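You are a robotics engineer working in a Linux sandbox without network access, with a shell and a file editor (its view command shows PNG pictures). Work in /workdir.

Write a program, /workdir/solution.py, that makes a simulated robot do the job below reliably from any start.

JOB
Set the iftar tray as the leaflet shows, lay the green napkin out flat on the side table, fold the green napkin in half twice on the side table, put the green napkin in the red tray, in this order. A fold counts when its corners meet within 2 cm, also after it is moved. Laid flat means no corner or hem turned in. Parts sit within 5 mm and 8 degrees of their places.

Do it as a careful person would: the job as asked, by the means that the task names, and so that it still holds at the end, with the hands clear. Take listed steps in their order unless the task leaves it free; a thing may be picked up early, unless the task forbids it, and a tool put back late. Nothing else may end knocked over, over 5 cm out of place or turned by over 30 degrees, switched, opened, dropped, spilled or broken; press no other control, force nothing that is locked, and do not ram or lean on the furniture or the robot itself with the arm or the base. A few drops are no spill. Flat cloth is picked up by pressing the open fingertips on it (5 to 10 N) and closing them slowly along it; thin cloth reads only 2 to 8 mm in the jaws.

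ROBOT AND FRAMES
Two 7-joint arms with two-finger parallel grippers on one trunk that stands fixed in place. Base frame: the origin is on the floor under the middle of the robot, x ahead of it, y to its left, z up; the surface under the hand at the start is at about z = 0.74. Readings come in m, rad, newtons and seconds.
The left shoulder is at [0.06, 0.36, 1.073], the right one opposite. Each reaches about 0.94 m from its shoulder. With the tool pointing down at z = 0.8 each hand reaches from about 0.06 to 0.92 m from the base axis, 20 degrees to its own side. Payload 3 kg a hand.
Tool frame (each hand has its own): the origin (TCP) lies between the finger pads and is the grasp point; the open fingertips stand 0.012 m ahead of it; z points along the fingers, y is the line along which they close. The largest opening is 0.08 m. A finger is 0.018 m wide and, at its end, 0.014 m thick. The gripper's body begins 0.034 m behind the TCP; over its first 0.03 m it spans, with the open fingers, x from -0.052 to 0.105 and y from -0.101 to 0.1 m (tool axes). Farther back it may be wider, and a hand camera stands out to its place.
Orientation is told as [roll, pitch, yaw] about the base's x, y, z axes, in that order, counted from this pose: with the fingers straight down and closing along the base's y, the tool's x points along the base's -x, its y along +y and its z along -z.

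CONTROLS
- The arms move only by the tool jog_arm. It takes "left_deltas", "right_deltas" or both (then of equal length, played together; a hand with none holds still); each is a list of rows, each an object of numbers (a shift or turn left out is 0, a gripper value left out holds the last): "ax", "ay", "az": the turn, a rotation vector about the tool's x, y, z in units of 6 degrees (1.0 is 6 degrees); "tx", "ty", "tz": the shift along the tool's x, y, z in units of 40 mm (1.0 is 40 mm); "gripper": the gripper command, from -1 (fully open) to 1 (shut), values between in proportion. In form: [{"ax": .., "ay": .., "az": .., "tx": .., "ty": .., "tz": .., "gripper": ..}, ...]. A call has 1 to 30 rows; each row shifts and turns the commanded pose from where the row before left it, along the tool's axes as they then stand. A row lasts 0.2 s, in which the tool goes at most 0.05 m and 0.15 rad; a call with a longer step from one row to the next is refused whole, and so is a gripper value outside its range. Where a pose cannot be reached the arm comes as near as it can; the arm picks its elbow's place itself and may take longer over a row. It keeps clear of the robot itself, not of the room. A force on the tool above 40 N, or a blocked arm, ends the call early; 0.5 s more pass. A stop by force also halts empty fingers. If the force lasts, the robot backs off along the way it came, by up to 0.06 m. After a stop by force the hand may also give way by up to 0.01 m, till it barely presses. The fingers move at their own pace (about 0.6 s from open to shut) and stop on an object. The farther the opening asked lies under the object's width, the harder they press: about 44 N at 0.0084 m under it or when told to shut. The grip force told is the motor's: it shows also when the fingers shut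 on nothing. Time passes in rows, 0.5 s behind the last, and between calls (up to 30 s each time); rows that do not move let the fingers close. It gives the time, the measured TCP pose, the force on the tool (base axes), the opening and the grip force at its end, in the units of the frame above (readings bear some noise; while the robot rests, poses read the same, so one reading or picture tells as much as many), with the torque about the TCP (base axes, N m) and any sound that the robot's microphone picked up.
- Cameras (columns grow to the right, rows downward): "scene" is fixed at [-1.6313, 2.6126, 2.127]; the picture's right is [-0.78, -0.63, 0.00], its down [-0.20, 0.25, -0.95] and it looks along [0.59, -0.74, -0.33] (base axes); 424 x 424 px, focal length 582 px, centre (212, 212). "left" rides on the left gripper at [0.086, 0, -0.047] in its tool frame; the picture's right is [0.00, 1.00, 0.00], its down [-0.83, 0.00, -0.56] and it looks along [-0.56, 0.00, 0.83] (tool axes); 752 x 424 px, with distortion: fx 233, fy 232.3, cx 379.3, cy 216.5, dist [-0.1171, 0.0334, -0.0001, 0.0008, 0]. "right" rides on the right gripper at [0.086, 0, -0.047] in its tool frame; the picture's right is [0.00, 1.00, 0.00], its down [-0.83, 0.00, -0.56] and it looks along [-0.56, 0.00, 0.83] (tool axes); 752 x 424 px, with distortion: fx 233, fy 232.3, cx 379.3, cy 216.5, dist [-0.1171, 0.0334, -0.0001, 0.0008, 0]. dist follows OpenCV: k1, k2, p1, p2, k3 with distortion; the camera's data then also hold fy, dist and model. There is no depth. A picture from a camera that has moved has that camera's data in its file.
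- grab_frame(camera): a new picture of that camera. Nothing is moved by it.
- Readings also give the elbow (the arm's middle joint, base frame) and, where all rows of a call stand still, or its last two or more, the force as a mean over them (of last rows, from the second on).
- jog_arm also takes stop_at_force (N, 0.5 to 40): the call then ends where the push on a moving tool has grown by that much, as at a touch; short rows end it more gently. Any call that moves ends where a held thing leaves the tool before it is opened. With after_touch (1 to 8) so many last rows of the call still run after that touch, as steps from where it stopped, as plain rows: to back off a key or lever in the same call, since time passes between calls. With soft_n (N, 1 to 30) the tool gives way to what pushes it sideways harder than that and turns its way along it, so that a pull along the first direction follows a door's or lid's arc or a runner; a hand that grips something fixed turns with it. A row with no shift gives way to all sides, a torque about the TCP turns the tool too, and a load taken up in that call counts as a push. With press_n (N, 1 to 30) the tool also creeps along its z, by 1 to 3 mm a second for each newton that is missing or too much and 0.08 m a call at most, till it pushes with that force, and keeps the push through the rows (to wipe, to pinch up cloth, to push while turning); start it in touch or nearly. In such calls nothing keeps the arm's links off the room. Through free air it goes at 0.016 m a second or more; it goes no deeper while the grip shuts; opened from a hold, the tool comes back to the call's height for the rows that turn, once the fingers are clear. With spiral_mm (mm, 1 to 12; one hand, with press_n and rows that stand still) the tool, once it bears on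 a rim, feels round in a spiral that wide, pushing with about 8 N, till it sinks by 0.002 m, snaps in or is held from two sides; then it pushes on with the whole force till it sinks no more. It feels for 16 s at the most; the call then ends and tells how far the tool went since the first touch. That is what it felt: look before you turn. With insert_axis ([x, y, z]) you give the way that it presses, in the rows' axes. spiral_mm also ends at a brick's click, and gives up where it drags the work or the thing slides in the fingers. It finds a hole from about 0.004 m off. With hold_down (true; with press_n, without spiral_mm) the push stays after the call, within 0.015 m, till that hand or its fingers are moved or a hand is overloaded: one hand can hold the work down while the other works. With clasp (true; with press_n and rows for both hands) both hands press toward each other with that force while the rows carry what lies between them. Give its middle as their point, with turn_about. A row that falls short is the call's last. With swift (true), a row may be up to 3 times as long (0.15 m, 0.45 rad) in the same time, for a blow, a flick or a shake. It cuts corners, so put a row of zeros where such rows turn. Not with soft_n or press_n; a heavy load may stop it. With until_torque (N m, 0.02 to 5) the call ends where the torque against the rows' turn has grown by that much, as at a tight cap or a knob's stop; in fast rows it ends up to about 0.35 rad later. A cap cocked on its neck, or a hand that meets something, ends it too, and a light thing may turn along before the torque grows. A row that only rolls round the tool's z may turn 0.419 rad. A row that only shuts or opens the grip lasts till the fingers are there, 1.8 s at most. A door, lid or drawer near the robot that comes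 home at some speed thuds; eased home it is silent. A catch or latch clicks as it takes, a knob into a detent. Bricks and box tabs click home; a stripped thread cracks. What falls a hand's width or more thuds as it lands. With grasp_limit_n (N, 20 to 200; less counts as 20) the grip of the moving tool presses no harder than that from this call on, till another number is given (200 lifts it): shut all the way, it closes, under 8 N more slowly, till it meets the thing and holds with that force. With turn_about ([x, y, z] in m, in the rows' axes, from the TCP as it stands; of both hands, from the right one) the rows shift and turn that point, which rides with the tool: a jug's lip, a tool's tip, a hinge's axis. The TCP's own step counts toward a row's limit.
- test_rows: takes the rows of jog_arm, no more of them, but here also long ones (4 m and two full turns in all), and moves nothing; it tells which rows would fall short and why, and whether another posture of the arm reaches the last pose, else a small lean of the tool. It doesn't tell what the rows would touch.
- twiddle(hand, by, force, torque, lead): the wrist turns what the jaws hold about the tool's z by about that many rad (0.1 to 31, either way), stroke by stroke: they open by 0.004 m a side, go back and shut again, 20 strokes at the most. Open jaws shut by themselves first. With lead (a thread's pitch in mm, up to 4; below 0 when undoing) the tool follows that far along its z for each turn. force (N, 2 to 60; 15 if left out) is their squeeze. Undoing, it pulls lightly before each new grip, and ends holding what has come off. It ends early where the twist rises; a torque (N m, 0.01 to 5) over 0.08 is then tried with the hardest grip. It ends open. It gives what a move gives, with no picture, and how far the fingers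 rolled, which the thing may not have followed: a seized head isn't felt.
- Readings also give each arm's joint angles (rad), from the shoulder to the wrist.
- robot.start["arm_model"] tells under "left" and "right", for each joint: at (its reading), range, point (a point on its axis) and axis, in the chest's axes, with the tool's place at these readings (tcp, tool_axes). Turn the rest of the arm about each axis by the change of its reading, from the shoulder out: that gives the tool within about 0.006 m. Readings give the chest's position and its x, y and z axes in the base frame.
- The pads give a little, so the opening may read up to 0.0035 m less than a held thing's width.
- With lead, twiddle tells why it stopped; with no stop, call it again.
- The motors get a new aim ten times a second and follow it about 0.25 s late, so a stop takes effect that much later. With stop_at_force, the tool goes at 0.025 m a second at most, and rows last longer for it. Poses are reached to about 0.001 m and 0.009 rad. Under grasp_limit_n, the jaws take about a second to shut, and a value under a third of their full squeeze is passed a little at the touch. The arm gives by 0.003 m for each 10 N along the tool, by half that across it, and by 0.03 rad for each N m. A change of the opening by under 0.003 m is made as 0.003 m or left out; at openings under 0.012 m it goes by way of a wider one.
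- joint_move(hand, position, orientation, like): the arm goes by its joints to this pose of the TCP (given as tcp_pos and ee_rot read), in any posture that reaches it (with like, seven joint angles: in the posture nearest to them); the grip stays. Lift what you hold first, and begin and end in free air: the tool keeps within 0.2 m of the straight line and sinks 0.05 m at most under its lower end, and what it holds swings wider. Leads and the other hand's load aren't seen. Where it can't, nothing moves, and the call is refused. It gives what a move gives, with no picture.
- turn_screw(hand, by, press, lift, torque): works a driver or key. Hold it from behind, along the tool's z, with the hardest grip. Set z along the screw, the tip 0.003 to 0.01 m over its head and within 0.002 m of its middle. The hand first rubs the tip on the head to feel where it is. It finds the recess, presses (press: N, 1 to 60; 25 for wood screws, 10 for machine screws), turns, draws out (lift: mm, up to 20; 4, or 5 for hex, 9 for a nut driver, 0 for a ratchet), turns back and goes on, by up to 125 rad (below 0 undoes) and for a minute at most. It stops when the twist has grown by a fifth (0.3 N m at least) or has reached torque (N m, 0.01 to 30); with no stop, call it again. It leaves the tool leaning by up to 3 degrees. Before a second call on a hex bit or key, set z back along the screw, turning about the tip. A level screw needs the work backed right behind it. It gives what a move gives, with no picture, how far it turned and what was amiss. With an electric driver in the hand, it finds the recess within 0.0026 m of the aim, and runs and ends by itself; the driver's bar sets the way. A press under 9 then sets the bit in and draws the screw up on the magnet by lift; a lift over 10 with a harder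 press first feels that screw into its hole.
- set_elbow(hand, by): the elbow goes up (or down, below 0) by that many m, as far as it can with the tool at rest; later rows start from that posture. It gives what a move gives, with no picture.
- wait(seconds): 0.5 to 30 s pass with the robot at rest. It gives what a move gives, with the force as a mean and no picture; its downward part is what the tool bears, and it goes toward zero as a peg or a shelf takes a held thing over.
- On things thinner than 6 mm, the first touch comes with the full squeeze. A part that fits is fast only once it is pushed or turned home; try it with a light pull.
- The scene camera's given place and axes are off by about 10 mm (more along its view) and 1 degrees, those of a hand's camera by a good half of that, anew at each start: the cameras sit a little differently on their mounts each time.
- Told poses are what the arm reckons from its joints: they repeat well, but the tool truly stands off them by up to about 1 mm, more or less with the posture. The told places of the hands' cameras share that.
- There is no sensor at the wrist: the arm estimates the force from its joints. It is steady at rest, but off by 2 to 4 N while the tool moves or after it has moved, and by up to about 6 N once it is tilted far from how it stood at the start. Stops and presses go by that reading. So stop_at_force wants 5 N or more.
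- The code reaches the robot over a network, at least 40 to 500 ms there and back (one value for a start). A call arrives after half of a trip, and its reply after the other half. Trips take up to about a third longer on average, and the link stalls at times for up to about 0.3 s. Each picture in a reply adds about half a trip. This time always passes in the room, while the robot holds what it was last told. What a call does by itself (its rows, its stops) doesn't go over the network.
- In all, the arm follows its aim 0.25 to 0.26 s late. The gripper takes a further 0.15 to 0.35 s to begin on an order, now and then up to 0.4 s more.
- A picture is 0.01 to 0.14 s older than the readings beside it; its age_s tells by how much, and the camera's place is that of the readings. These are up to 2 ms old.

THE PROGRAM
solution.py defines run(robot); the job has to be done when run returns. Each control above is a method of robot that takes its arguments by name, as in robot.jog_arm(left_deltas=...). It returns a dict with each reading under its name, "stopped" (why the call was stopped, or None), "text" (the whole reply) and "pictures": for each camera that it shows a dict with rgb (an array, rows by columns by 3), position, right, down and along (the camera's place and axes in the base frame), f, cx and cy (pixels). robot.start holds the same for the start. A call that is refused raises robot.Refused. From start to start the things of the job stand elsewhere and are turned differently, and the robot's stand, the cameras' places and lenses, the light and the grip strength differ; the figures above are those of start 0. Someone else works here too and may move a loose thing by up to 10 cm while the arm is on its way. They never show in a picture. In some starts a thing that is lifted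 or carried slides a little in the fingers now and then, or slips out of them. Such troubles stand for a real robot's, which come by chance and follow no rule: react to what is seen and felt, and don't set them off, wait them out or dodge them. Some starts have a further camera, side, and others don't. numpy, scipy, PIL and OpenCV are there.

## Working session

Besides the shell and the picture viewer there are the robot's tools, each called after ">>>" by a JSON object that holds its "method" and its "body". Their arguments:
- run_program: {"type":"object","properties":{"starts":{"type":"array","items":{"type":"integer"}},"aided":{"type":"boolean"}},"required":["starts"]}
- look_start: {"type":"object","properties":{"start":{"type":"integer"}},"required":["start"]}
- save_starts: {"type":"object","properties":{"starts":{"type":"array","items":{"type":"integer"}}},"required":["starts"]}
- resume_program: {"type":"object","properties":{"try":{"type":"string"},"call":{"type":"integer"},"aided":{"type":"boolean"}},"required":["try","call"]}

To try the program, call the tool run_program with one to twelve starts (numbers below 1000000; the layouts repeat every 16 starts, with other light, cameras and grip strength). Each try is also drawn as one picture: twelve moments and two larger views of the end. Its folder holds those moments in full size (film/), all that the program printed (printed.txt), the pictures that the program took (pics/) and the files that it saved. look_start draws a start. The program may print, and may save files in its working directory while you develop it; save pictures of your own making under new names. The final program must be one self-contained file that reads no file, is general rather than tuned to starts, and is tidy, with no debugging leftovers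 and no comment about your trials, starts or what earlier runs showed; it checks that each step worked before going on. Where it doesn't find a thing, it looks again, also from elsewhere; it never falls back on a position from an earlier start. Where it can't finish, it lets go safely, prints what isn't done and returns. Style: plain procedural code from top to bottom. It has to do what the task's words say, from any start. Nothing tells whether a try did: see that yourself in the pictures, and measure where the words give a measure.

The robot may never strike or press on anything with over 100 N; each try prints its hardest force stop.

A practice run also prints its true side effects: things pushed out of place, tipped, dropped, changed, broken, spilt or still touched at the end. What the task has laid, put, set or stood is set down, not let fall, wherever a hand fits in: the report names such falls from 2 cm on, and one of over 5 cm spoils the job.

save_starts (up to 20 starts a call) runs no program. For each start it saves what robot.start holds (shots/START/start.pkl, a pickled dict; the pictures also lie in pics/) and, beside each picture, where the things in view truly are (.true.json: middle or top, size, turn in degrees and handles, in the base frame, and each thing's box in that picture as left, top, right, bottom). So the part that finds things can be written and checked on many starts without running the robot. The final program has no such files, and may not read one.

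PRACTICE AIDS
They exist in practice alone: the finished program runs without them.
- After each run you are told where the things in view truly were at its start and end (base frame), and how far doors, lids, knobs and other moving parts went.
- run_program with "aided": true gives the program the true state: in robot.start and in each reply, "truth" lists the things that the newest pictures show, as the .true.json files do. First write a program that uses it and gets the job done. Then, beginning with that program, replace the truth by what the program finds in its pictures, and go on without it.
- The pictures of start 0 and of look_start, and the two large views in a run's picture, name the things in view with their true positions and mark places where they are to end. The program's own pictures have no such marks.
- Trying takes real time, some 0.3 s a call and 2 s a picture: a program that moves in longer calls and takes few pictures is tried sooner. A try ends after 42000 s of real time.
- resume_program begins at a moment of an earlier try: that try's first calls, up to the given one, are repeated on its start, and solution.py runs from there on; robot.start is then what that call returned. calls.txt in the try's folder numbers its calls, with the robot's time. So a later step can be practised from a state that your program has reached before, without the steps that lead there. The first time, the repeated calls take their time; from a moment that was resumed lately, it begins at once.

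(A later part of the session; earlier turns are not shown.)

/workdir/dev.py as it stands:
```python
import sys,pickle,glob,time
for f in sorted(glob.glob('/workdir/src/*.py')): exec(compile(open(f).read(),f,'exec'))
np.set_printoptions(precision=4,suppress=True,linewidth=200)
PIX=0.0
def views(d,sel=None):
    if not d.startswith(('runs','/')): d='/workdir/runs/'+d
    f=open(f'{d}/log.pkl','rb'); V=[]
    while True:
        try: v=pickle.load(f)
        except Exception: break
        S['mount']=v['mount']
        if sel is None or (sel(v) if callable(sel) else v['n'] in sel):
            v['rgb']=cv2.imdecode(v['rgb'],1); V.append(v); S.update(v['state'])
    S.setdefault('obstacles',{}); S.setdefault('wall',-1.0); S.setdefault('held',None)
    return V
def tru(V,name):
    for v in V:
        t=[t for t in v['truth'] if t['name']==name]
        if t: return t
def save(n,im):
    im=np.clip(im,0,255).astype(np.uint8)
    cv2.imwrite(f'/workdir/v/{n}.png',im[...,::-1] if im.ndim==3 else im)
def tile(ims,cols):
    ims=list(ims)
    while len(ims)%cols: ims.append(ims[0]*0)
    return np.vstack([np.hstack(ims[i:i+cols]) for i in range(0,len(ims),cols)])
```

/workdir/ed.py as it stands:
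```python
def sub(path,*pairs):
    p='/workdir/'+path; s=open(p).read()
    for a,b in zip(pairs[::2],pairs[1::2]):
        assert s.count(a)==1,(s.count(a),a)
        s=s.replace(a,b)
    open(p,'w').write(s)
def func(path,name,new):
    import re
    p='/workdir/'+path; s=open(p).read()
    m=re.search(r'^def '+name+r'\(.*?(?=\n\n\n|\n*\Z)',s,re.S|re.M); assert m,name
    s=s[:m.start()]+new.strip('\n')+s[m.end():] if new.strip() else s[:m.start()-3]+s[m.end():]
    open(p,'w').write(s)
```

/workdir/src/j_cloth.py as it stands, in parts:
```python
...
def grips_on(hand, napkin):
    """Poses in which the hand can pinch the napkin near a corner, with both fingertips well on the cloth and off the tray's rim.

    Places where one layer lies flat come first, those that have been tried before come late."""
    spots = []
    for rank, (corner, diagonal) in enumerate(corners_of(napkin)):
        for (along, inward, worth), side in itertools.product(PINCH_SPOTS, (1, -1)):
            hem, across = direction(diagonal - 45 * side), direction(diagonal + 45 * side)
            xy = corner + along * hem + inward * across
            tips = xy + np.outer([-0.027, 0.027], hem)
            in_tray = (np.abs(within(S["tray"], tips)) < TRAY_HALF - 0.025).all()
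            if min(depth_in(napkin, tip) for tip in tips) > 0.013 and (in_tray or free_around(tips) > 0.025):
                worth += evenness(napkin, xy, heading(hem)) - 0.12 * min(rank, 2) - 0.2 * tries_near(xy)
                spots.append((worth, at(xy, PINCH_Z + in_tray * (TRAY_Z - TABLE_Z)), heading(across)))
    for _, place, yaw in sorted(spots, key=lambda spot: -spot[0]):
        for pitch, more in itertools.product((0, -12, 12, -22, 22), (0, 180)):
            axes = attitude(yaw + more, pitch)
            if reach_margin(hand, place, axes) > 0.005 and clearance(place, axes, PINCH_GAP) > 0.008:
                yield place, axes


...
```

View /workdir/v/a.png

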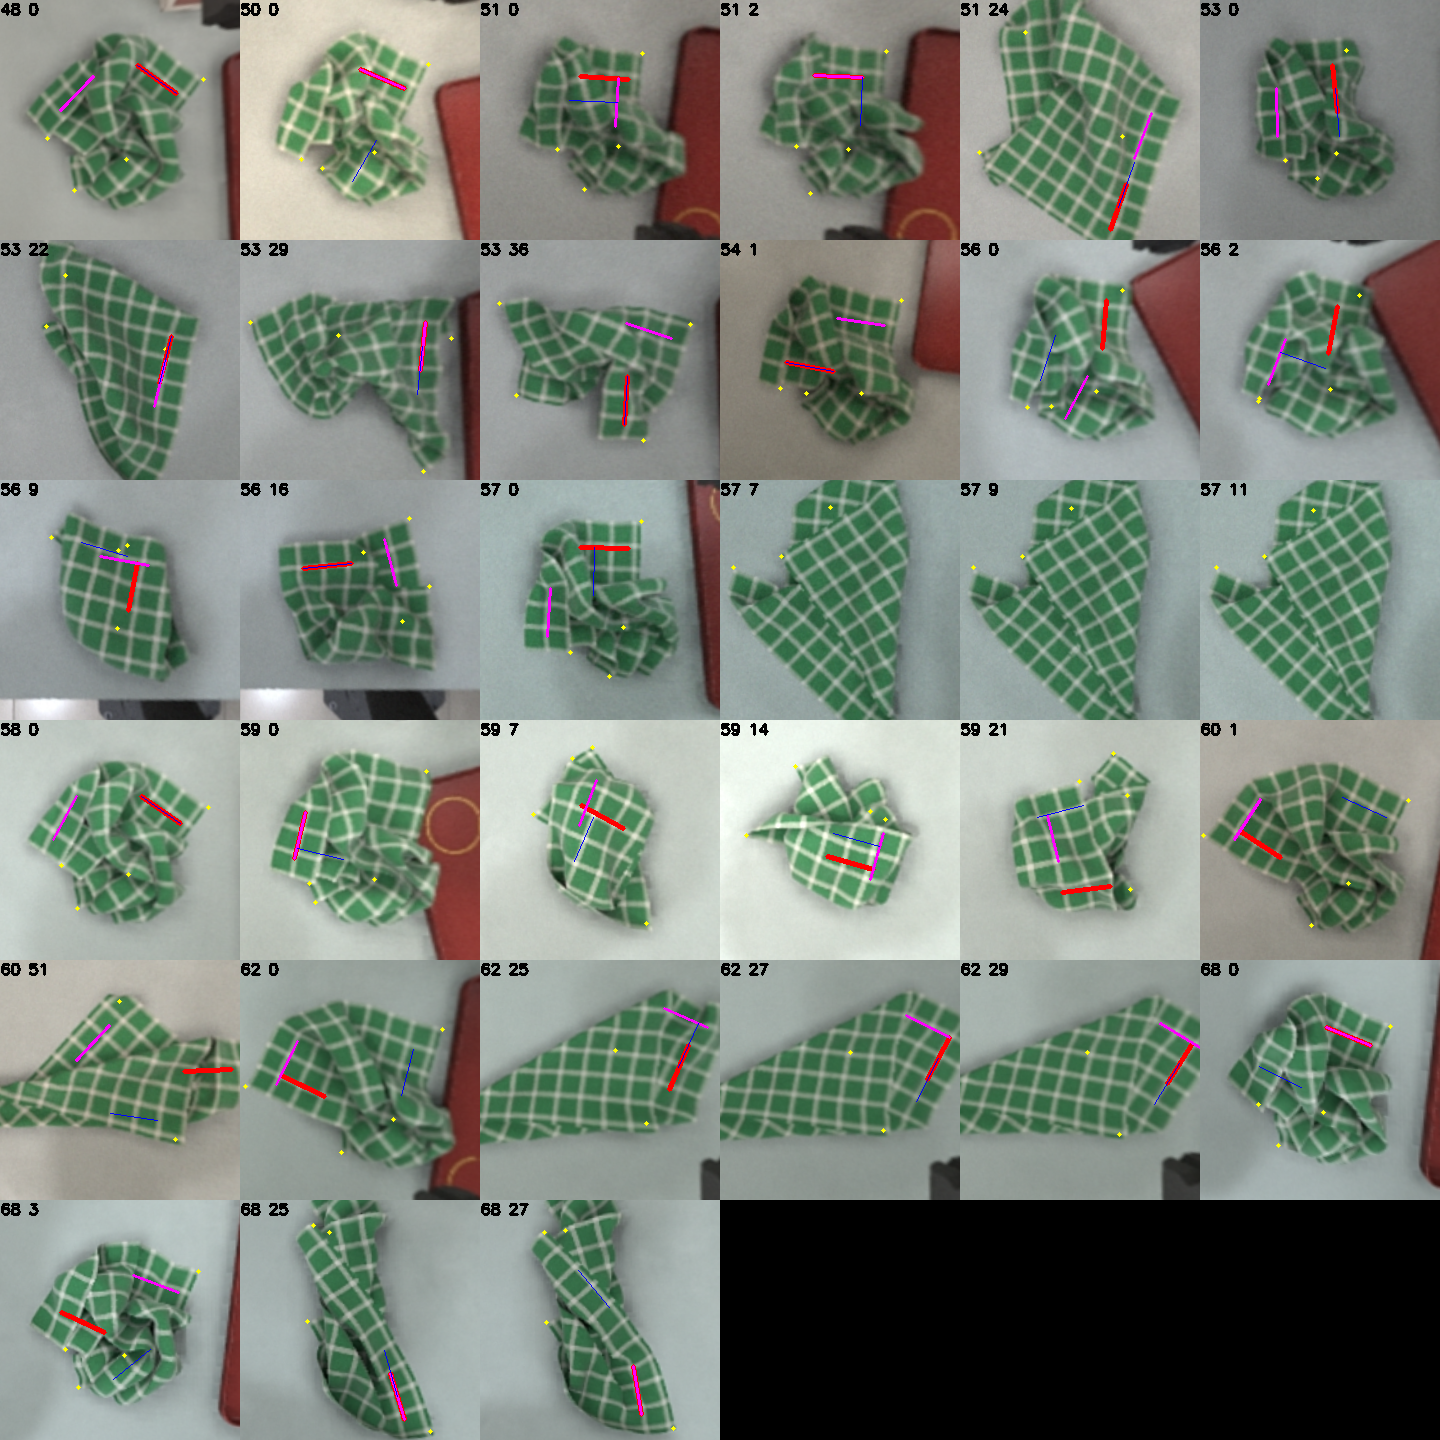

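```bash
cd /workdir && python3 - <<'E'
from ed import *
sub('src/j_cloth.py','0.12 * min(rank, 2)','0.22 * min(rank, 2)')
E
cat src/f_setting.py
```

```text
# ---------------------------------------------------------------- setting the tray with the right hand

LEAFLET_ORDER = ("coaster", "glass", "cover", "bowl", "date", "date", "date")
STANDS_ON = {"glass": "coaster", "cover": "glass", "date": "bowl"}
DATE_PLACES = (0.0, 0.02, -0.02)      # side by side in the bowl, toward the glass
DATE_IN_HAND = np.array([0.0, 0.0, 0.0085])
YAWS = range(0, 360, 15)
# Circles that make up each part: how far along its axis, and their radius.
PROFILE = {"coaster": ((0, 0.03), (-0.016, 0.027)),
           "glass": np.linspace((0, 0.029), (-0.088, 0.024), 9),
           "cover": ((-0.009, 0.025), (0, 0.031), (0.005, 0.018), (0.024, 0.007)),
           "bowl": ((0, 0.042), (0, 0.039), (-0.004, 0.038), (-0.008, 0.0365), (-0.025, 0.034)),
           "date": ((-0.017, 0.004), (-0.009, 0.008), (0, 0.009), (0.009, 0.008), (0.017, 0.004))}
# For each way of gripping: the opening to come with, and the least and the most that the jaws read on the part.
JAWS = {"coaster": (0.08, 0.05, 0.064), "glass": (0.08, 0.054, 0.062), "cover": (0.044, 0.009, 0.02), "bowl": (0.026, 0.0012, 0.008),
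        "date": (0.05, 0.029, 0.038), "date across": (0.046, 0.012, 0.038), "glass across": (0.076, 0.045, 0.062)}


def points_of(part):
    ring = circle(72) @ crosswise(part["axis"], np.array([0.6, 0.5, 0.62]))
    return np.vstack([part["centre"] + along * part["axis"] + radius * ring for along, radius in PROFILE[part["kind"]]])


def note_parts(*more):
    S["obstacles"]["parts"] = np.vstack([np.zeros((0, 3))] + [points_of(part) for part in (*S["loose"], *S["set"], *more)])


def look_closer(part, views=()):
    """The part as two close views show it near the pose it was last known in, or None if it is not there."""
    views, middle = list(views), middle_of(part)
    for more in (50, -20, 100):
        if len(views) < 2:
            views += filter(None, [look_at("right", middle, bearing("right", middle) + more, 30, 0.2)])
    require(views, f"there is no room to look at the {part['kind']}")
    if part["kind"] == "date" and surface_z(middle) != TRAY_Z:
        part = best_of(views, "date", *resting_poses("date", middle[:2]))
    part = measured(views, part)
    return part if is_there(part) and part["match"] > 0.19 else None


def survey(spots, kinds):
    """Look down on these spots (x, y and the way to look) for the board and for the parts of these kinds that are not yet set."""
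    views = list(filter(None, [look_at("right", at(spot, BOARD_Z), spot[2], 30, 0.28) for spot in spots]))
    require(views, "there is no room to look for the parts")
    board = None if "board" in S else find_board(views)
    if board is not None:
        S["board"] = board
        S["obstacles"]["board"] = raised(placed(board, plan_grid(-BOARD_HALF, BOARD_HALF + 0.001, 0.005).reshape(-1, 2)), BOARD_Z - 0.003)
    S["loose"] = [part for part in S["loose"] if part["kind"] not in kinds]
    for kind in kinds:
        missing = LEAFLET_ORDER[len(S["set"]):].count(kind)
        if missing:
            found = find_parts(views, kind, S["loose"] + S["set"], 3 if kind == "glass" else missing)
            sure = (look_closer(part) if kind == "glass" and part["match"] < 0.32 else part for part in found)
            S["loose"] += itertools.islice(filter(None, sure), missing)
            note_parts()


def loose_parts(kind):
    """The parts of this kind that lie about, looked for where the last one was lost and then from ever new places."""
    if "lost at" in S:
        xy = S.pop("lost at")
        survey([np.r_[xy, bearing("right", xy) + more] for more in (-20, 40, 100)], [kind])
    for spots in (((-0.15, -0.24, 80), (0.02, -0.34, 80), (0.17, -0.3, 80)),
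                  ((0.12, -0.12, 70), (0.0, 0.0, 60), (-0.1, -0.16, 60)),
                  ((-0.1, -0.38, 20), (0.05, -0.22, 0), (0.2, -0.42, 10))):
        if all(part["kind"] != kind for part in S["loose"]):
            survey(np.array(spots) + at(S["tray"], 0), ("cover", "bowl", "coaster", "date", "glass"))
    found = [part for part in S["loose"] if part["kind"] == kind]
    require(found, f"no {kind} is to be seen")
    return found


def tipped(axis, slope):
    """The least turn that gives this axis that slope in degrees."""
    return turn(np.cross(axis, UP), slope - np.degrees(np.arcsin(np.clip(axis[2], -1, 1))))


def grips_of(part, how, pitch=0.0):
    """Poses in which the hand may grip the part in this way, each with how much less it is liked."""
    centre, axis = part["centre"], part["axis"]
    along = heading(axis)
    if how == "glass across":
        return [((middle_of(part) + slide * axis + 0.005 * UP, attitude(along + more, lean, roll)), abs(lean) + abs(roll) + 1000 * abs(slide))
                for more, lean, roll, slide in itertools.product((0, 180), (0, -15, 15), (0, -15, 15), (0, -0.015, 0.015, -0.028, 0.028))]
    if how == "date across":
        turns = [(attitude(along + more, lean), abs(wrap(more, 180)) + 2 * abs(lean)) for more in YAWS for lean in (0, -24, 24, -38, 38)]
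        return [((centre - rise * axes[:, 2] + slide * axes[:, 0], axes), askew / 3 + 3000 * (abs(slide) + rise))
                for axes, askew in turns for rise in (0.0075, 0.01) for slide in (0, -0.005, 0.005)]
    if how == "date":
        leans = [(pitch + facets * DATE_FACET + off, 2 * abs(off)) for facets in (-1, 0, 1) for off in (0, -8, 8)]
        turns = [(attitude(along + more, lean), abs(lean) + dislike) for more in (90, -90) for lean, dislike in leans if abs(lean) < 46]
        return [((centre - axes @ DATE_IN_HAND, axes), dislike) for axes, dislike in turns if tilt_of(part) < 12]
    if on_its_side(part):
        return [((centre - 0.016 * axis, attitude(along, lean)), 55 - lean) for lean in (55, 48)]
    level = tipped(axis, 90).T
    if how == "bowl":
        walls = [(level @ attitude(yaw), side, lean) for yaw in YAWS for side in (1, -1) for lean in (16, 6)]
        return [((centre + side * 0.04 * axes[:, 1], turn(axes[:, 0], side * lean) @ axes), 32 - 2 * lean) for axes, side, lean in walls]
    rise = {"coaster": 0.0, "glass": -0.012, "cover": 0.022}[how]
    return [((centre + (rise + shallow) * axis, level @ attitude(yaw, lean)), abs(lean) + 3000 * shallow)
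            for yaw in YAWS for lean in (0, -14, 14) for shallow in (0.0, 0.004)]


def ease(goal, opening):
    """How much room hand and arm have in this pose, and how little the wrist is twisted. Below 0 there is no room."""
    wrist, twist, bend = wrist_of("right", *goal)
    tips = goal[0] + np.vstack([box_corners(*box.T) for box in hand_boxes(opening)[:2]]) @ goal[1].T
    room = min(clearance(*goal, opening, ("held",)) - 0.004, tips[:, 2].min() - TABLE_Z - 0.001,
               reach_margin("right", *goal) + 0.03, np.linalg.norm(wrist[:2]) - FOLDED_ARM, 0.001 * (bend + 22))
    return room if room < 0 else 0.05 + min(room, 0.012) + 0.1 * min(reach_margin("right", *goal), 0.03) - 0.012 * (twist / 120) ** 2


def backed(goal, distance):
    return goal[0] - distance * goal[1][:, 2], goal[1]


def lifted(goal, height):
    return goal[0] + height * UP, goal[1]


def ranked(grips, opening):
    """The poses among the grips that leave room, the easiest first."""
    eased = [(ease(goal, opening), dislike, goal) for goal, dislike in grips]
    return [goal for room, _, goal in sorted(eased, key=lambda e: 0.0004 * e[1] - e[0]) if room > 0]


def with_room_at_seat(part, grips):
    """Those of the grips round an upright part with which it can also be put on its seat, liked the more the easier that is."""
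    kind = part["kind"]
    there = grips_of(dict(part, centre=seat_of(kind), axis=UP), kind)
    rooms = np.reshape([ease(goal, JAWS[kind][0]) for goal, _ in there], (len(YAWS), -1)).max(0)
    return [(goal, dislike - 2500 * room) for (goal, dislike), room in zip(grips, itertools.cycle(rooms)) if room > 0]


def come_near(goals, near, opening):
    """Take the hand to the pose near the first of the goals that the arm reaches, and give that goal, or None."""
    for goal in goals[:10]:
        path = route("right", near(goal), 0.0, opening)
        if feasible({"right": path + [goal]}):
            follow({"right": path}, step=0.035 if S["held"] else 0.045, opening=None if S["held"] else opening)
            return goal
    return None


def most_like(goals, goal):
    require(goals, "the hand finds no room")
    return min(goals, key=lambda g: np.linalg.norm(g[0] - goal[0]) + 0.1 * np.linalg.norm(g[1] - goal[1]))


def in_hand():
    """The held part in the base frame, after a check that the jaws still read its width."""
    held, (place, axes) = S["held"], pose("right")
    require(JAWS[held["how"]][1] < gap("right") < JAWS[held["how"]][2], f"the {held['kind']} is not in the fingers")
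    return dict(held, centre=place + axes @ held["centre"], axis=axes @ held["axis"])


def note_held(part):
    place, axes = pose("right")
    S["held"] = dict(part, centre=(part["centre"] - place) @ axes, axis=part["axis"] @ axes)


def take(part, how, pitch=0.0):
    """Look at the part once more from just above it, grip it and lift it. Tells whether there was room for this grip."""
    kind, opening = part["kind"], JAWS[how][0]
    note_parts()
    grips = grips_of(part, how, pitch)
    goals = ranked(grips if kind == "date" or on_its_side(part) else with_room_at_seat(part, grips), opening)
    note_parts(part)
    straighten("right")
    goal = come_near(goals, lambda g: backed(g, 0.065 if kind == "glass" else 0.05), opening)
    if goal is None:
        return False
    view = look("right")
    require(is_there(measured([view], part)), f"the {kind} is no longer where it was seen")
    part = measured([view, view], part, part["views"])
    note_parts()
    goal = most_like([grip for grip, _ in grips_of(part, how, pitch) if ease(grip, opening) > -0.004], goal)
    follow({"right": [backed(goal, 0.04), goal]}, step=0.003 if kind == "date" else 0.005, stop_at_force=8)
    set_fingers("right", 0.0, grasp_limit_n=20 if kind == "date" else 25)
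    closing = pose("right")[1][:, 1] * (how != "bowl")
    note_held(dict(part, how=how, origin=goal, centre=part["centre"] - closing * ((part["centre"] - pose("right")[0]) @ closing)))
    in_hand()
    move("right", *lifted(goal, 0.035), step=0.015)
    return True


def ways_to_put(centre, slope):
    """Poses of the hand that bring the held part's own point to centre, its axis at that slope."""
    level = pose("right")[1] if S["held"]["kind"] == "date" else tipped(in_hand()["axis"], slope) @ pose("right")[1]
    return [(centre - axes @ S["held"]["centre"], axes) for axes in (turn(UP, yaw) @ level for yaw in YAWS)]


def set_down(goal, leeway=0.012):
    """Lower the held part to goal or till it touches, let it go and draw the hand back."""
    move("right", *lifted(goal, 0.022), step=0.015)
    kind = in_hand()["kind"]
    jog(rows_along({"right": [lifted(goal, height) for height in (0.004, 0.002, 0.001, 0.0)]}, 0.004), stop_at_force=7)
    in_hand()
    require(pose("right")[0][2] < goal[0][2] + leeway, f"the {kind} met something on its way down")
    set_fingers("right", min(gap("right") + (0.006 if kind == "date" else 0.016), MAX_GAP))
    S["held"] = None
    move("right", *backed(pose("right"), 0.055), step=0.015)


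def look_after(part):
    """The part as it is seen, from where the hand stands and from above, near the pose in which it was let go."""
    note_parts(part)
    S["lost at"] = middle_of(part)[:2]
    seen = look_closer(part, [look("right")])
    require(seen, f"the {part['kind']} is not where it was let go")
    return seen


def lay_ready(part, pitch):
    """Move a lying glass or a date, that cannot be gripped as its place needs, to a spot where it can."""
    kind = part["kind"]
    require(take(part, kind + " across"), f"the hand finds no room at the {kind}")
    if kind == "glass":
        middle, slope = at(placed(S["tray"], [0, -0.03]), TRAY_Z + GLASS_LYING), np.degrees(GLASS_SLOPE)
    else:
        spots = placed(S.get("board", S["tray"]), plan_grid([-0.1, -0.04], [0.101, 0.041], 0.02).reshape(-1, 2))
        spot = max(spots, key=lambda xy: min(np.linalg.norm(S["obstacles"]["parts"][:, :2] - xy, axis=1).min(), 0.09)
                   - 0.5 * abs(np.linalg.norm(xy - SHOULDER["right"][:2]) - 0.42) + 0.2 * np.linalg.norm(xy - seat_of("cover")[:2]))
        middle, slope = at(spot, surface_z(spot) + HEIGHT[kind] + 0.001 + 0.008 * abs(in_hand()["axis"][2])), 0

    def laid(axes):
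        axis = axes @ S["held"]["axis"]
        axis = tipped(axis, slope) @ axis
        return {"kind": kind, "axis": axis, "centre": middle + axis * (HEIGHT[kind] / 2 if kind == "glass" else 0)}

    goals = [(laid(axes)["centre"] - axes @ S["held"]["centre"], axes) for _, axes in ways_to_put(middle, slope)]
    after = [max(ease(grip, JAWS[kind][0]) - 0.0004 * dislike for grip, dislike in grips_of(laid(goal[1]), kind, pitch)) for goal in goals]
    opening = gap("right") + 0.016
    goal = come_near(ranked([(g, -2500 * room) for g, room in zip(goals, after) if room > 0], opening), lambda g: lifted(g, 0.035), opening)
    require(goal, f"the hand finds no room to lay the {kind} down")
    part = laid(goal[1])
    set_down(goal)
    S["loose"].append(look_after(part))


def seat_of(kind):
    """Where the next part of this kind belongs."""
    below = [part["centre"][:2] for part in S["set"] if part["kind"] == STANDS_ON.get(kind)]
    seat = at(below[0] if below else placed(S["tray"], BOWL_RING if kind == "bowl" else GLASS_RING), SEAT_Z[kind])
    if kind != "date":
        return seat
    free = [seat + at(along * direction(S["tray"][2]), 0) for along in DATE_PLACES]
    for date in S["set"][LEAFLET_ORDER.index(kind):]:
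        del free[np.linalg.norm(free - date["centre"], axis=1).argmin()]
    return free[0]


def over_bowl(offset):
    """Poses, as low as the fingers get, that hold a date over its place: they do not fit between it and the bowl's wall."""
    goals, seat = [], seat_of("date")
    for (more, pitch), roll in itertools.product(((0, 0), (0, -8), (0, -16), (180, 24), (180, 30), (180, 36)), (0, -7, 7)):
        axes = attitude(S["tray"][2] + more, pitch, roll)
        poses = ((seat + height * UP - axes @ offset, axes) for height in np.arange(0.009, 0.024, 0.0005))
        goals += itertools.islice((p for p in poses if clearance(*p, 0.041, ("held",)) > 0.0015), 1)
    goals = [goal for goal in goals if min(ease(lifted(goal, height), 0.04) for height in (0.012, 0.02, 0.03)) > 0]
    return sorted(goals, key=lambda goal: goal[0][2] + 0.1 * abs(goal[1][2, 1]) + 0.005 * (wrist_of("right", *goal)[1] / 110) ** 4)


def check_seat(view, kind):
    """Measure in this view what the part is to sit on. Tells whether that is still there."""
    if kind not in STANDS_ON:
        return kind == "bowl" or len(ring_pixels(view, seat_of(kind)[:2], 0.004)) > 20
    step = LEAFLET_ORDER.index(STANDS_ON[kind])
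    below = refine([view], dict(S["set"][step], axis=UP), (0.002, 0.002, 0), 0)
    if below["match"] < 0.17:
        del S["set"][step:]
        return False
    if np.linalg.norm(below["centre"] - S["set"][step]["centre"]) > 0.0025:
        S["set"][step] = below
        note_parts()
    return True


def ways_to_seat(kind):
    if kind == "date":
        return over_bowl(S["held"]["centre"])
    return ranked([(goal, 0) for goal in ways_to_put(seat_of(kind), 90)], min(gap("right") + 0.016, MAX_GAP))


def bring_to_seat(kind):
    """Carry the held part over its seat, look at both once more, and set it down."""
    for _ in range(3):
        goal = come_near(ways_to_seat(kind), lambda g: lifted(g, 0.045), gap("right"))
        require(goal, f"the hand finds no room at the seat of the {kind}")
        view = look("right")
        if kind != "date":
            note_held(refine([view], in_hand(), (0, 0, 0.002), 0))
        if check_seat(view, kind):
            set_down(most_like(ways_to_seat(kind), goal), 0.006 if kind == "glass" else 0.012)
            return
        require(kind == "coaster" and find_tray("right"), f"the seat of the {kind} is no longer where it was")
    raise RuntimeError("the tray does not keep still")


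def roll_aside(date, way):
    """Roll the first date, that has not stayed in the bowl's middle, on to the place at that side with the shut fingertips."""
    middle, axes = seat_of("date"), over_bowl(DATE_IN_HAND)[0][1]
    corners = box_corners([-0.009, 0.009], [0], [TIP]) @ axes.T
    edge = corners[(corners @ way).argmax()]
    start, end = [(at(xy - behind * way - edge, SEAT_Z["date"] - 0.002 - corners[:, 2].min()), axes)
                  for xy, behind in ((date["centre"], 0.015), (middle + DATE_PLACES[1] * way, 0.0115))]
    note_parts(date)
    require(come_near([start], lambda g: backed(g, 0.05), 0.0), "the hand finds no room over the bowl")
    follow({"right": [start, end]}, step=0.002, stop_at_force=6)
    move("right", *backed(end, 0.055), step=0.015)
    return look_after(dict(date, centre=middle + DATE_PLACES[1] * way))


def set_next_part():
    """Do what comes next for the leaflet's next part, and count it as set once it is seen in its place."""
    kind, pitch = LEAFLET_ORDER[len(S["set"])], 0.0
    if kind == "date":
        goals = over_bowl(DATE_IN_HAND)
        require(goals, "the hand finds no room over the bowl")
        pitch = wrap(np.degrees(np.arcsin(goals[0][1][2, 0])), DATE_FACET)
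    part = max(loose_parts(kind), key=lambda p: reach_margin("right", p["centre"], attitude(45)) + 5 * p["centre"][2])
    S["loose"] = [other_part for other_part in S["loose"] if other_part is not part]
    S["lost at"] = middle_of(part)[:2]
    if take(part, kind, pitch):
        bring_to_seat(kind)
        seat, row = seat_of(kind), at(direction(S["tray"][2]), 0)
        part = look_after({"kind": kind, "centre": seat, "axis": np.cross(UP, row) if kind == "date" else UP})
        off = at(part["centre"] - seat, 0)
        if len(S["set"]) == LEAFLET_ORDER.index("date") and abs(off @ row) > 0.004:
            part = roll_aside(part, np.sign(off @ row) * row)
        if np.linalg.norm(off) < 0.003 and tilt_of(part) < 7 or kind == "date":
            S["set"].append(dict(part, centre=at(part["centre"], seat[2])))
        else:
            S["loose"].append(part)
    else:
        require(kind == "date" or on_its_side(part), f"the hand finds no room at the {kind}")
        lay_ready(part, pitch)
    del S["lost at"]
    note_parts()


def put_back():
    """After a step on the tray broke off: set a part that is still held back where it was, and rise."""
    attempt(move, "right", *lifted(pose("right"), 0.04), step=0.007)
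    if S["held"] and gap("right") < 0.0012:
        S["lost at"] = pose("right")[0][:2]
    elif S["held"]:
        come_near([S["held"]["origin"]], lambda g: lifted(g, 0.035), gap("right"))
        jog(rows_along({"right": [(at(pose("right")[0], S["held"]["origin"][0][2]), pose("right")[1])]}, 0.005), stop_at_force=7)
        set_fingers("right", min(gap("right") + 0.016, MAX_GAP))
        attempt(move, "right", *backed(pose("right"), 0.055), step=0.015)
    S["held"] = None
    attempt(move, "right", *in_reach("right", at(pose("right")[0], max(pose("right")[0][2], 0.88)), pose("right")[1]))


def set_tray():
    """Set the parts in the leaflet's order. Tells whether all of them were set."""
    for _ in range(24):
        if len(S["set"]) < len(LEAFLET_ORDER) and not attempt(set_next_part):
            put_back()
    return len(S["set"]) == len(LEAFLET_ORDER)


def look_round():
    """Find tray, leaflet and table, and measure how both cameras sit on the hands."""
    move("left", [0.45, pose("left")[0][1] + 0.2, 1.07])
    require(find_tray("right"), "the tray is not to be seen")
    require(locate_leaflet("right"), "the leaflet is not to be seen")
    park("right")
    views = calibrate("left", [])
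    require(measure_table(), "the table's edges are not to be seen")
    park("left")
    calibrate("right", views)
```

```bash
cd /workdir && cat src/e_parts.py; cat t27.py
```

```text
# ---------------------------------------------------------------- finding the parts

# A part is known by a point on its axis and that axis: the middle of the rim for the coaster, the bowl
# and the glass, the middle of the disc for the cover, the middle for a date.
RADIUS = {"coaster": 0.0297, "bowl": 0.0417, "glass": 0.029, "cover": 0.031, "date": 0.009}
HEIGHT = {"coaster": 0.016, "bowl": 0.025, "glass": 0.088, "cover": 0.009, "date": 0.0087}    # of that point
SEAT_Z = {"coaster": 0.76, "glass": 0.836, "cover": 0.8385, "bowl": 0.769, "date": 0.757}    # of that point, once set
GLASS_FOOT_RADIUS = 0.024
GLASS_SLOPE = np.arctan2(RADIUS["glass"] - GLASS_FOOT_RADIUS, HEIGHT["glass"])
GLASS_LYING = 0.0265   # the height of its middle when it lies on its side
LYING = (0.004, 0.004, 0), (0.06, 0.06, 0)    # how far a fit may shift and lean it then
WALL = 0.003
KNOB_RADIUS = 0.005
KNOB_TOP = 0.024       # above the cover's disc
DATE_LENGTH = 0.036
DATE_FACET = 44.0      # degrees from one side that it rests on to the next
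BOARD_Z = 0.75
BOARD_HALF = np.array([0.15, 0.085])


def line_maps(view):
    """For eight directions, how clearly an edge or a thin line runs that way through each pixel."""
    if "lines" not in view:
        rgb = view["rgb"].astype(np.float32)
        rows, columns = np.mgrid[-7:8, -7:8]
        energy = []
        for angle in np.arange(8) * np.pi / 8:
            along = columns * np.cos(angle) + rows * np.sin(angle)
            across = rows * np.cos(angle) - columns * np.sin(angle)
            bell = np.exp(-along ** 2 / 14 - across ** 2 / 2.2)
            kernels = [shape * bell - bell * (shape * bell).sum() / bell.sum() for shape in (across, across ** 2)]
            energy.append(np.sqrt(sum(cv2.filter2D(channel, -1, kernel / np.linalg.norm(kernel)) ** 2 for kernel in kernels
                                      for channel in (rgb.mean(2), 0.4 * (rgb[..., 0] - rgb[..., 2])))))
        energy = np.array(energy)
        usual = energy.mean(0)
        scale = 1.5 * np.median(usual) + 0.7 * cv2.GaussianBlur(usual, (0, 0), 5) + 0.7 * energy.max(0) + 1.0
        view["lines"] = ((energy - usual) / scale * clear_pixels(view)).astype(np.float16)
    return view["lines"]


def crosswise(axis, hint):
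    """Two unit vectors across each axis, the first also across hint."""
    first = np.cross(axis, hint)
    first /= np.linalg.norm(first, axis=-1, keepdims=True) + 1e-12
    return first, np.cross(axis, first)


def loop(centre, first, second, count):
    spokes = circle(count)[np.r_[:count, 0]]
    return centre[:, None] + spokes[:, :1] * first[:, None] + spokes[:, 1:] * second[:, None]


def outlines(kind, centre, axis, eye):
    """The curves by which a part shows from eye, for a stack of its possible poses."""
    if kind == "date":
        def stretch(v, factor):
            return v + axis * (v * axis).sum(1, keepdims=True) * (factor - 1)
        factor = DATE_LENGTH / 2 / RADIUS[kind]
        sight = stretch(eye - centre, 1 / factor)
        first, second = crosswise(sight / np.linalg.norm(sight, axis=1, keepdims=True), axis)
        return [loop(centre, stretch(first, factor) * RADIUS[kind], stretch(second, factor) * RADIUS[kind], 24)]
    first, second = crosswise(axis, eye - centre)
    radius = RADIUS[kind] - (0.0012 if kind == "glass" else 0.0)
    curves = [loop(centre, first * radius, second * radius, 20 if kind == "glass" else 36)]
    if kind == "coaster":
        curves.append(loop(centre, first * (radius - WALL), second * (radius - WALL), 36))
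    if kind == "cover":
        curves.append(loop(centre + KNOB_TOP * axis, first * KNOB_RADIUS, second * KNOB_RADIUS, 12))
    if kind == "glass":
        foot = centre - HEIGHT[kind] * axis
        curves.append(loop(foot, first * GLASS_FOOT_RADIUS, second * GLASS_FOOT_RADIUS, 14))
        curves += [np.linspace(foot + side * first * GLASS_FOOT_RADIUS, centre + side * first * radius, 11, axis=1) for side in (-1, 1)]
    return curves


def outline_match(views, kind, centre, axis):
    """How well each pose's outlines lie on lines in the views, from about 0 to 1."""
    total, seen = np.zeros(len(centre)), np.zeros(len(centre))
    for view in views:
        curves = [project(view, curve) for curve in outlines(kind, centre, axis, camera_pose(view)[0])]
        middle = np.concatenate([(c[:, 1:] + c[:, :-1]) / 2 for c in curves], 1)
        way = np.concatenate([c[:, 1:] - c[:, :-1] for c in curves], 1)
        layer = np.round(np.arctan2(way[..., 1], way[..., 0]) * 8 / np.pi).astype(int) % 8
        maps = line_maps(view)
        middle = np.clip(middle, 0, np.array(maps.shape[:0:-1]) - 1.001)
        (column, row), (u, v) = np.moveaxis(middle.astype(int), -1, 0), np.moveaxis(middle % 1, -1, 0)
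        total += ((maps[layer, row, column] * (1 - u) + maps[layer, row, column + 1] * u) * (1 - v)
                  + (maps[layer, row + 1, column] * (1 - u) + maps[layer, row + 1, column + 1] * u) * v).mean(1)
        seen += clear_pixels(view)[row, column].mean(1)
    return total / np.maximum(seen, max(0.8, 0.6 * len(views)))


def refine(views, part, shift=0.003, lean=0.1, axes=np.eye(3)):
    """The pose near the part's that matches the views best. How far it may shift and lean can be given along each of the axes."""
    chance = np.random.default_rng(0)
    mean = np.r_[part["centre"], part["axis"]]
    scatter = np.kron(np.eye(2), axes) * np.r_[np.ones(3) * shift, np.ones(3) * lean]
    spread = scatter @ scatter.T
    for _ in range(9):
        tries = chance.multivariate_normal(mean, spread, 240)
        tries[:, 3:] /= np.linalg.norm(tries[:, 3:], axis=1, keepdims=True)
        match = outline_match(views, part["kind"], tries[:, :3], tries[:, 3:])
        best = tries[np.argsort(-match)[:20]]
        mean, spread = best.mean(0), 0.8 * np.cov(best.T) + 0.2 * spread
    return dict(part, centre=mean[:3], axis=unit(mean[3:]), match=float(match.max()), views=views)


def best_of(views, kind, centre, axis):
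    axis = np.broadcast_to(axis, centre.shape)
    match = np.concatenate([outline_match(views, kind, centre[i:i + 2000], axis[i:i + 2000]) for i in range(0, len(centre), 2000)])
    return {"kind": kind, "centre": centre[match.argmax()], "axis": axis[match.argmax()], "match": float(match.max())}


def colour_of(part):
    """The median colour of the part's middle in its views."""
    points = part["centre"] + raised(np.multiply.outer((0.2, 0.42, 0.65), circle(12)) * RADIUS[part["kind"]], 0)
    colours = np.vstack([sample(view["rgb"], project(view, points))[sample(clear_pixels(view), project(view, points)) > 0]
                         for view in part["views"]])
    return np.median(colours, 0) + 1.0 if len(colours) else np.ones(3)


def is_yellow(rgb):
    r, g, b = np.moveaxis(rgb.astype(np.float32), -1, 0)
    return (g - b > 0.4 * r) & (r > g) & (r > 50)


def is_there(part):
    """Whether the part's views show its outlines and its colour."""
    kind, colour = part["kind"], colour_of(part)
    if kind == "glass":
        return part["match"] > (0.15 if on_its_side(part) else 0.22)
    if kind == "date":
        return part["match"] > 0.22 and colour[0] > 1.3 * colour[1] and not is_yellow(colour)
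    if kind == "cover":
        return part["match"] > 0.22 and bool(is_yellow(colour))
    printed_ring = surface_z(part["centre"]) == TRAY_Z and colour[0] > 1.16 * colour[1]
    return part["match"] > 0.26 and np.ptp(colour) < 0.33 * colour.max() and not printed_ring


def over_views(views, grid, z, measure):
    """The mean over the views of a measure of their plans at height z, leaving out the one that gives most."""
    layers = []
    for view in views:
        rgb, valid = plan_of(view, grid, z)
        layers.append(np.where(valid, measure(rgb, cv2.erode(valid.astype(np.float32), np.ones((5, 5)))), np.nan))
    count = np.isfinite(layers).sum(0)
    layers = np.nan_to_num(layers)
    return np.where(count > 1, (layers.sum(0) - 0.8 * layers.max(0)) / (count - 0.8), layers.sum(0) * (1 if len(views) == 1 else 0.3))


def roundness(rgb, valid, radius, cell):
    """For each cell of a plan, how much of a circle round it is an edge."""
    grey = cv2.GaussianBlur(np.log(rgb + 25), (0, 0), 0.7)
    slope = np.gradient(grey, axis=0) + 1j * np.gradient(grey, axis=1)
    doubled = (slope ** 2).sum(2)
    doubled *= valid / (np.abs(doubled) + 0.002)
    reach = int(radius / cell) + 4
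    offset = np.add.outer(np.arange(-reach, reach + 1), 1j * np.arange(-reach, reach + 1))
    kernel = np.exp(-((np.abs(offset) * cell - radius) / 0.003) ** 2 + 2j * np.angle(offset))
    kernel /= np.abs(kernel).sum()
    return cv2.filter2D(doubled.real.copy(), -1, kernel.real.copy()) + cv2.filter2D(doubled.imag.copy(), -1, kernel.imag.copy())


def likely_spots(views, kind, grid, free, count):
    """Free cells where a level part of this kind may be."""
    def measure(rgb, valid):
        if kind == "cover":
            return cv2.GaussianBlur(is_yellow(rgb) * valid, (0, 0), 8)
        if kind == "date":
            light = cv2.GaussianBlur(np.log(rgb[..., 0] + rgb[..., 2] + 10), (0, 0), 1)
            dark = cv2.morphologyEx(light, cv2.MORPH_BLACKHAT, cv2.getStructuringElement(cv2.MORPH_ELLIPSE, (21, 21)))
            dark *= rgb[..., 0] > 1.3 * rgb[..., 1]
            return cv2.GaussianBlur(cv2.erode(dark, np.ones((4, 4))), (0, 0), 3)
        return roundness(rgb, valid, RADIUS[kind] - 0.001, 0.002)

    score = np.max([over_views(views, grid, z + HEIGHT[kind], measure) for z in (TABLE_Z + 0.001, BOARD_Z)], 0)
    return [grid[spot] for spot in peaks(score * free, count, 9)]


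def off_leaflet(xy):
    across, back = np.moveaxis(within(S["leaflet"], xy), -1, 0)
    return (np.abs(across) > 0.21) | (back < 0)


def poses_round(spot, reach, height, axes):
    centres = raised(plan_grid(spot - reach, spot + reach + 0.001, 0.003).reshape(-1, 2), surface_z(spot) + height)
    return np.repeat(centres, len(axes), 0), np.tile(axes, (len(centres), 1))


def resting_poses(kind, spot):
    """Centres and axes of a part near spot that rests level, or leans on the board's edge."""
    if kind == "date":
        return poses_round(spot, 0.006, HEIGHT[kind], raised(circle(24)[:12], 0))
    level = poses_round(spot, 0.006, HEIGHT[kind], UP[None])
    leaning = poses_round(spot, 0.006, BOARD_Z - 0.003 - surface_z(spot) + HEIGHT[kind], raised(0.3 * circle(8), 0.954))
    return level if kind == "glass" else map(np.vstack, zip(level, leaning))


def lying_glass_poses(spot):
    """Rim centres and axes of a glass that lies on its side with its middle near spot."""
    middles, axes = poses_round(spot, 0.036, GLASS_LYING, raised(circle(24) * np.cos(GLASS_SLOPE), np.sin(GLASS_SLOPE)))
    return middles + axes * HEIGHT["glass"] / 2, axes


def faint_lines(view):
    """How clearly a line without a change of colour runs through each pixel, as along the outline of a glass."""
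    rgb = cv2.GaussianBlur(view["rgb"].astype(np.float32), (0, 0), 1.2)
    tint = 150 * (rgb[..., :2] - rgb[..., 1:]) / (cv2.GaussianBlur(rgb.max(2), (0, 0), 6)[..., None] + 10)
    plain = cv2.erode(clear_pixels(view), np.ones((7, 7))) * (cv2.morphologyEx(tint, cv2.MORPH_GRADIENT, np.ones((11, 11))).max(2) < 20)
    sheet = project(view, S["obstacles"]["leaflet"])
    cv2.fillConvexPoly(plain, cv2.convexHull(np.clip(sheet, -30, np.array(plain.shape[::-1]) + 30).astype(np.int32)), 0)
    return np.maximum(line_maps(view).max(0).astype(np.float32) - 0.25, 0) * plain


def lying_glass_spots(views, grid, free):
    """Free cells round which the views show faint lines, each with a weight of at most 1."""
    z = TABLE_Z + GLASS_LYING
    total, seen = 0.0, 0.5
    for view in views:
        pixels = project(view, raised(grid, z))
        total = total + cv2.GaussianBlur(sample(faint_lines(view), pixels) * free, (0, 0), 10)
        seen = seen + cv2.GaussianBlur(sample(clear_pixels(view), pixels).astype(np.float32), (0, 0), 10)
    score = total / seen * free
    return [(grid[spot], score[spot] / score.max()) for spot in peaks(score, 4, 25)]


def surface_z(xy):
    for name, half, z in (("board", BOARD_HALF, BOARD_Z), ("tray", TRAY_HALF, TRAY_Z)):
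        if name in S and (np.abs(within(S[name], xy[:2])) < half).all():
            return z
    return TABLE_Z


def find_parts(views, kind, others, count):
    """Up to count parts of a kind on the table, best match first, none of them in the place of others."""
    grid = plan_grid([S["table"][0] - 0.04, max(S["wall"], S["tray"][1] - 0.62)], [0.92, S["tray"][1] + 0.24], 0.002)
    free = off_leaflet(grid) & (grid[..., 0] > S["table"][0] + 0.005) & (grid[..., 1] > grid[0, 0, 1] + 0.04)
    free &= np.abs((np.abs(within(S["tray"], grid)) - TRAY_HALF).max(2) + 0.003) > 0.01
    for other_part in others:
        free &= np.linalg.norm(grid - middle_of(other_part)[:2], axis=2) > RADIUS[other_part["kind"]] + 0.6 * RADIUS[kind]
    found = []
    for spot in likely_spots(views, kind, grid, free, 3 + 4 * count):
        found.append((refine(views, best_of(views, kind, *resting_poses(kind, spot)), 0.003, 0.03 if kind == "glass" else 0.1), 1.0))
    if kind == "glass" and all(part["match"] < 0.32 for part, _ in found):
        for spot, weight in lying_glass_spots(views, grid, free & (grid[..., 0] > S["table"][0] + 0.04)):
            found.append((refine(views, best_of(views, kind, *lying_glass_poses(spot)), *LYING), weight ** 0.5))
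    kept = []
    for part, _ in sorted(found, key=lambda pair: -pair[0]["match"] * pair[1]):
        if is_there(part) and all(np.linalg.norm(part["centre"] - earlier["centre"]) > 0.015 for earlier in kept):
            kept.append(part)
    return kept[:count]


def find_board(views):
    """The frame of the wooden board, or None."""
    grid = plan_grid([S["table"][0], S["tray"][1] - 0.6], [0.9, S["tray"][1]], 0.002)

    def wooden(rgb, valid):
        r, g, b = np.moveaxis(cv2.blur(rgb, (3, 3)), -1, 0)
        return (r > 1.1 * g) & (g - b > 0.13 * r) & ~is_yellow(rgb)

    wood = cv2.morphologyEx((over_views(views, grid, BOARD_Z, wooden) > 0.3).astype(np.uint8), cv2.MORPH_OPEN, np.ones((5, 5)))
    contour = max(cv2.findContours(wood, cv2.RETR_EXTERNAL, cv2.CHAIN_APPROX_NONE)[0], key=cv2.contourArea, default=None)
    if contour is None or cv2.contourArea(contour) < 5000:
        return None
    return rectangle_of({"outline": grid[contour[:, 0, 1], contour[:, 0, 0]]})[0]


def middle_of(part):
    return part["centre"] - part["axis"] * (HEIGHT["glass"] / 2 if part["kind"] == "glass" else 0.0)


def tilt_of(part):
    """Degrees by which the part leans from the way it is to sit."""
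    slope = np.degrees(np.arcsin(np.clip(part["axis"][2], -1, 1)))
    return abs(slope) if part["kind"] == "date" else 90 - slope


def on_its_side(part):
    return part["kind"] == "glass" and tilt_of(part) > 45


def measured(views, part, earlier=()):
    """The part's pose in close views. One that rests level is fitted at the height of what it rests on."""
    kind, middle = part["kind"], middle_of(part)
    floors = [TRAY_Z, SEAT_Z[kind] - HEIGHT[kind]] if surface_z(middle) == TRAY_Z else [TABLE_Z, BOARD_Z]
    if on_its_side(part):
        axes = [at(way * unit(part["axis"][:2]) * np.cos(GLASS_SLOPE), np.sin(GLASS_SLOPE)) for way in (1, -1)]
        ends = [dict(part, centre=at(middle, surface_z(middle) + GLASS_LYING) + axis * HEIGHT[kind] / 2, axis=axis) for axis in axes]
        return max((refine([*earlier, *views], end, *LYING) for end in ends), key=lambda end: end["match"])
    part = refine([*earlier, *views], part, 0.004, 0.03 if kind == "glass" else 0.12)
    z = min(np.add(floors, HEIGHT[kind]), key=lambda height: abs(height - part["centre"][2]))
    if tilt_of(part) > (12 if kind == "date" else 7) or abs(z - part["centre"][2]) > (0.009 if kind == "date" else 0.005):
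        return part
    level = dict(part, centre=at(part["centre"], z), axis=unit(at(part["axis"], 0)) if kind == "date" else UP)
    return refine(views, level, (0.002, 0.002, 0), (0.05, 0.05, 0) if kind == "date" else 0)
from dev import *
def why(goal,opening):
    wrist, twist, bend = wrist_of("right", *goal)
    tips = goal[0] + np.vstack([box_corners(*box.T) for box in hand_boxes(opening)[:2]]) @ goal[1].T
    return np.array([clearance(*goal, opening, ("held",)) - 0.004, tips[:, 2].min() - TABLE_Z - 0.001, reach_margin("right", *goal) + 0.03, np.linalg.norm(wrist[:2]) - FOLDED_ARM, 0.001 * (bend + 22)])
if __name__=='__main__':
  for f in ('086_start54/set228','086_start59/set291'):
    S.update(pickle.load(open(f'runs/{f}.pkl','rb'))); L=list(S['loose']); print(f,S['board'],S['wall'],S['table'])
    for p in L:
        S['loose']=[q for q in L if q is not p]; note_parts(); print(p['centre'],round(heading(p['axis'])),round(tilt_of(p)))
        for how in ('date','date across'):
            G=grips_of(p,how,-8); W=np.array([why(g,JAWS[how][0]) for g,_ in G])
            for i in np.argsort(-W.min(1))[:4]: print('   ',how,angles_of('right',G[i][0][1]).round(),(W[i]*1000).round())
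```

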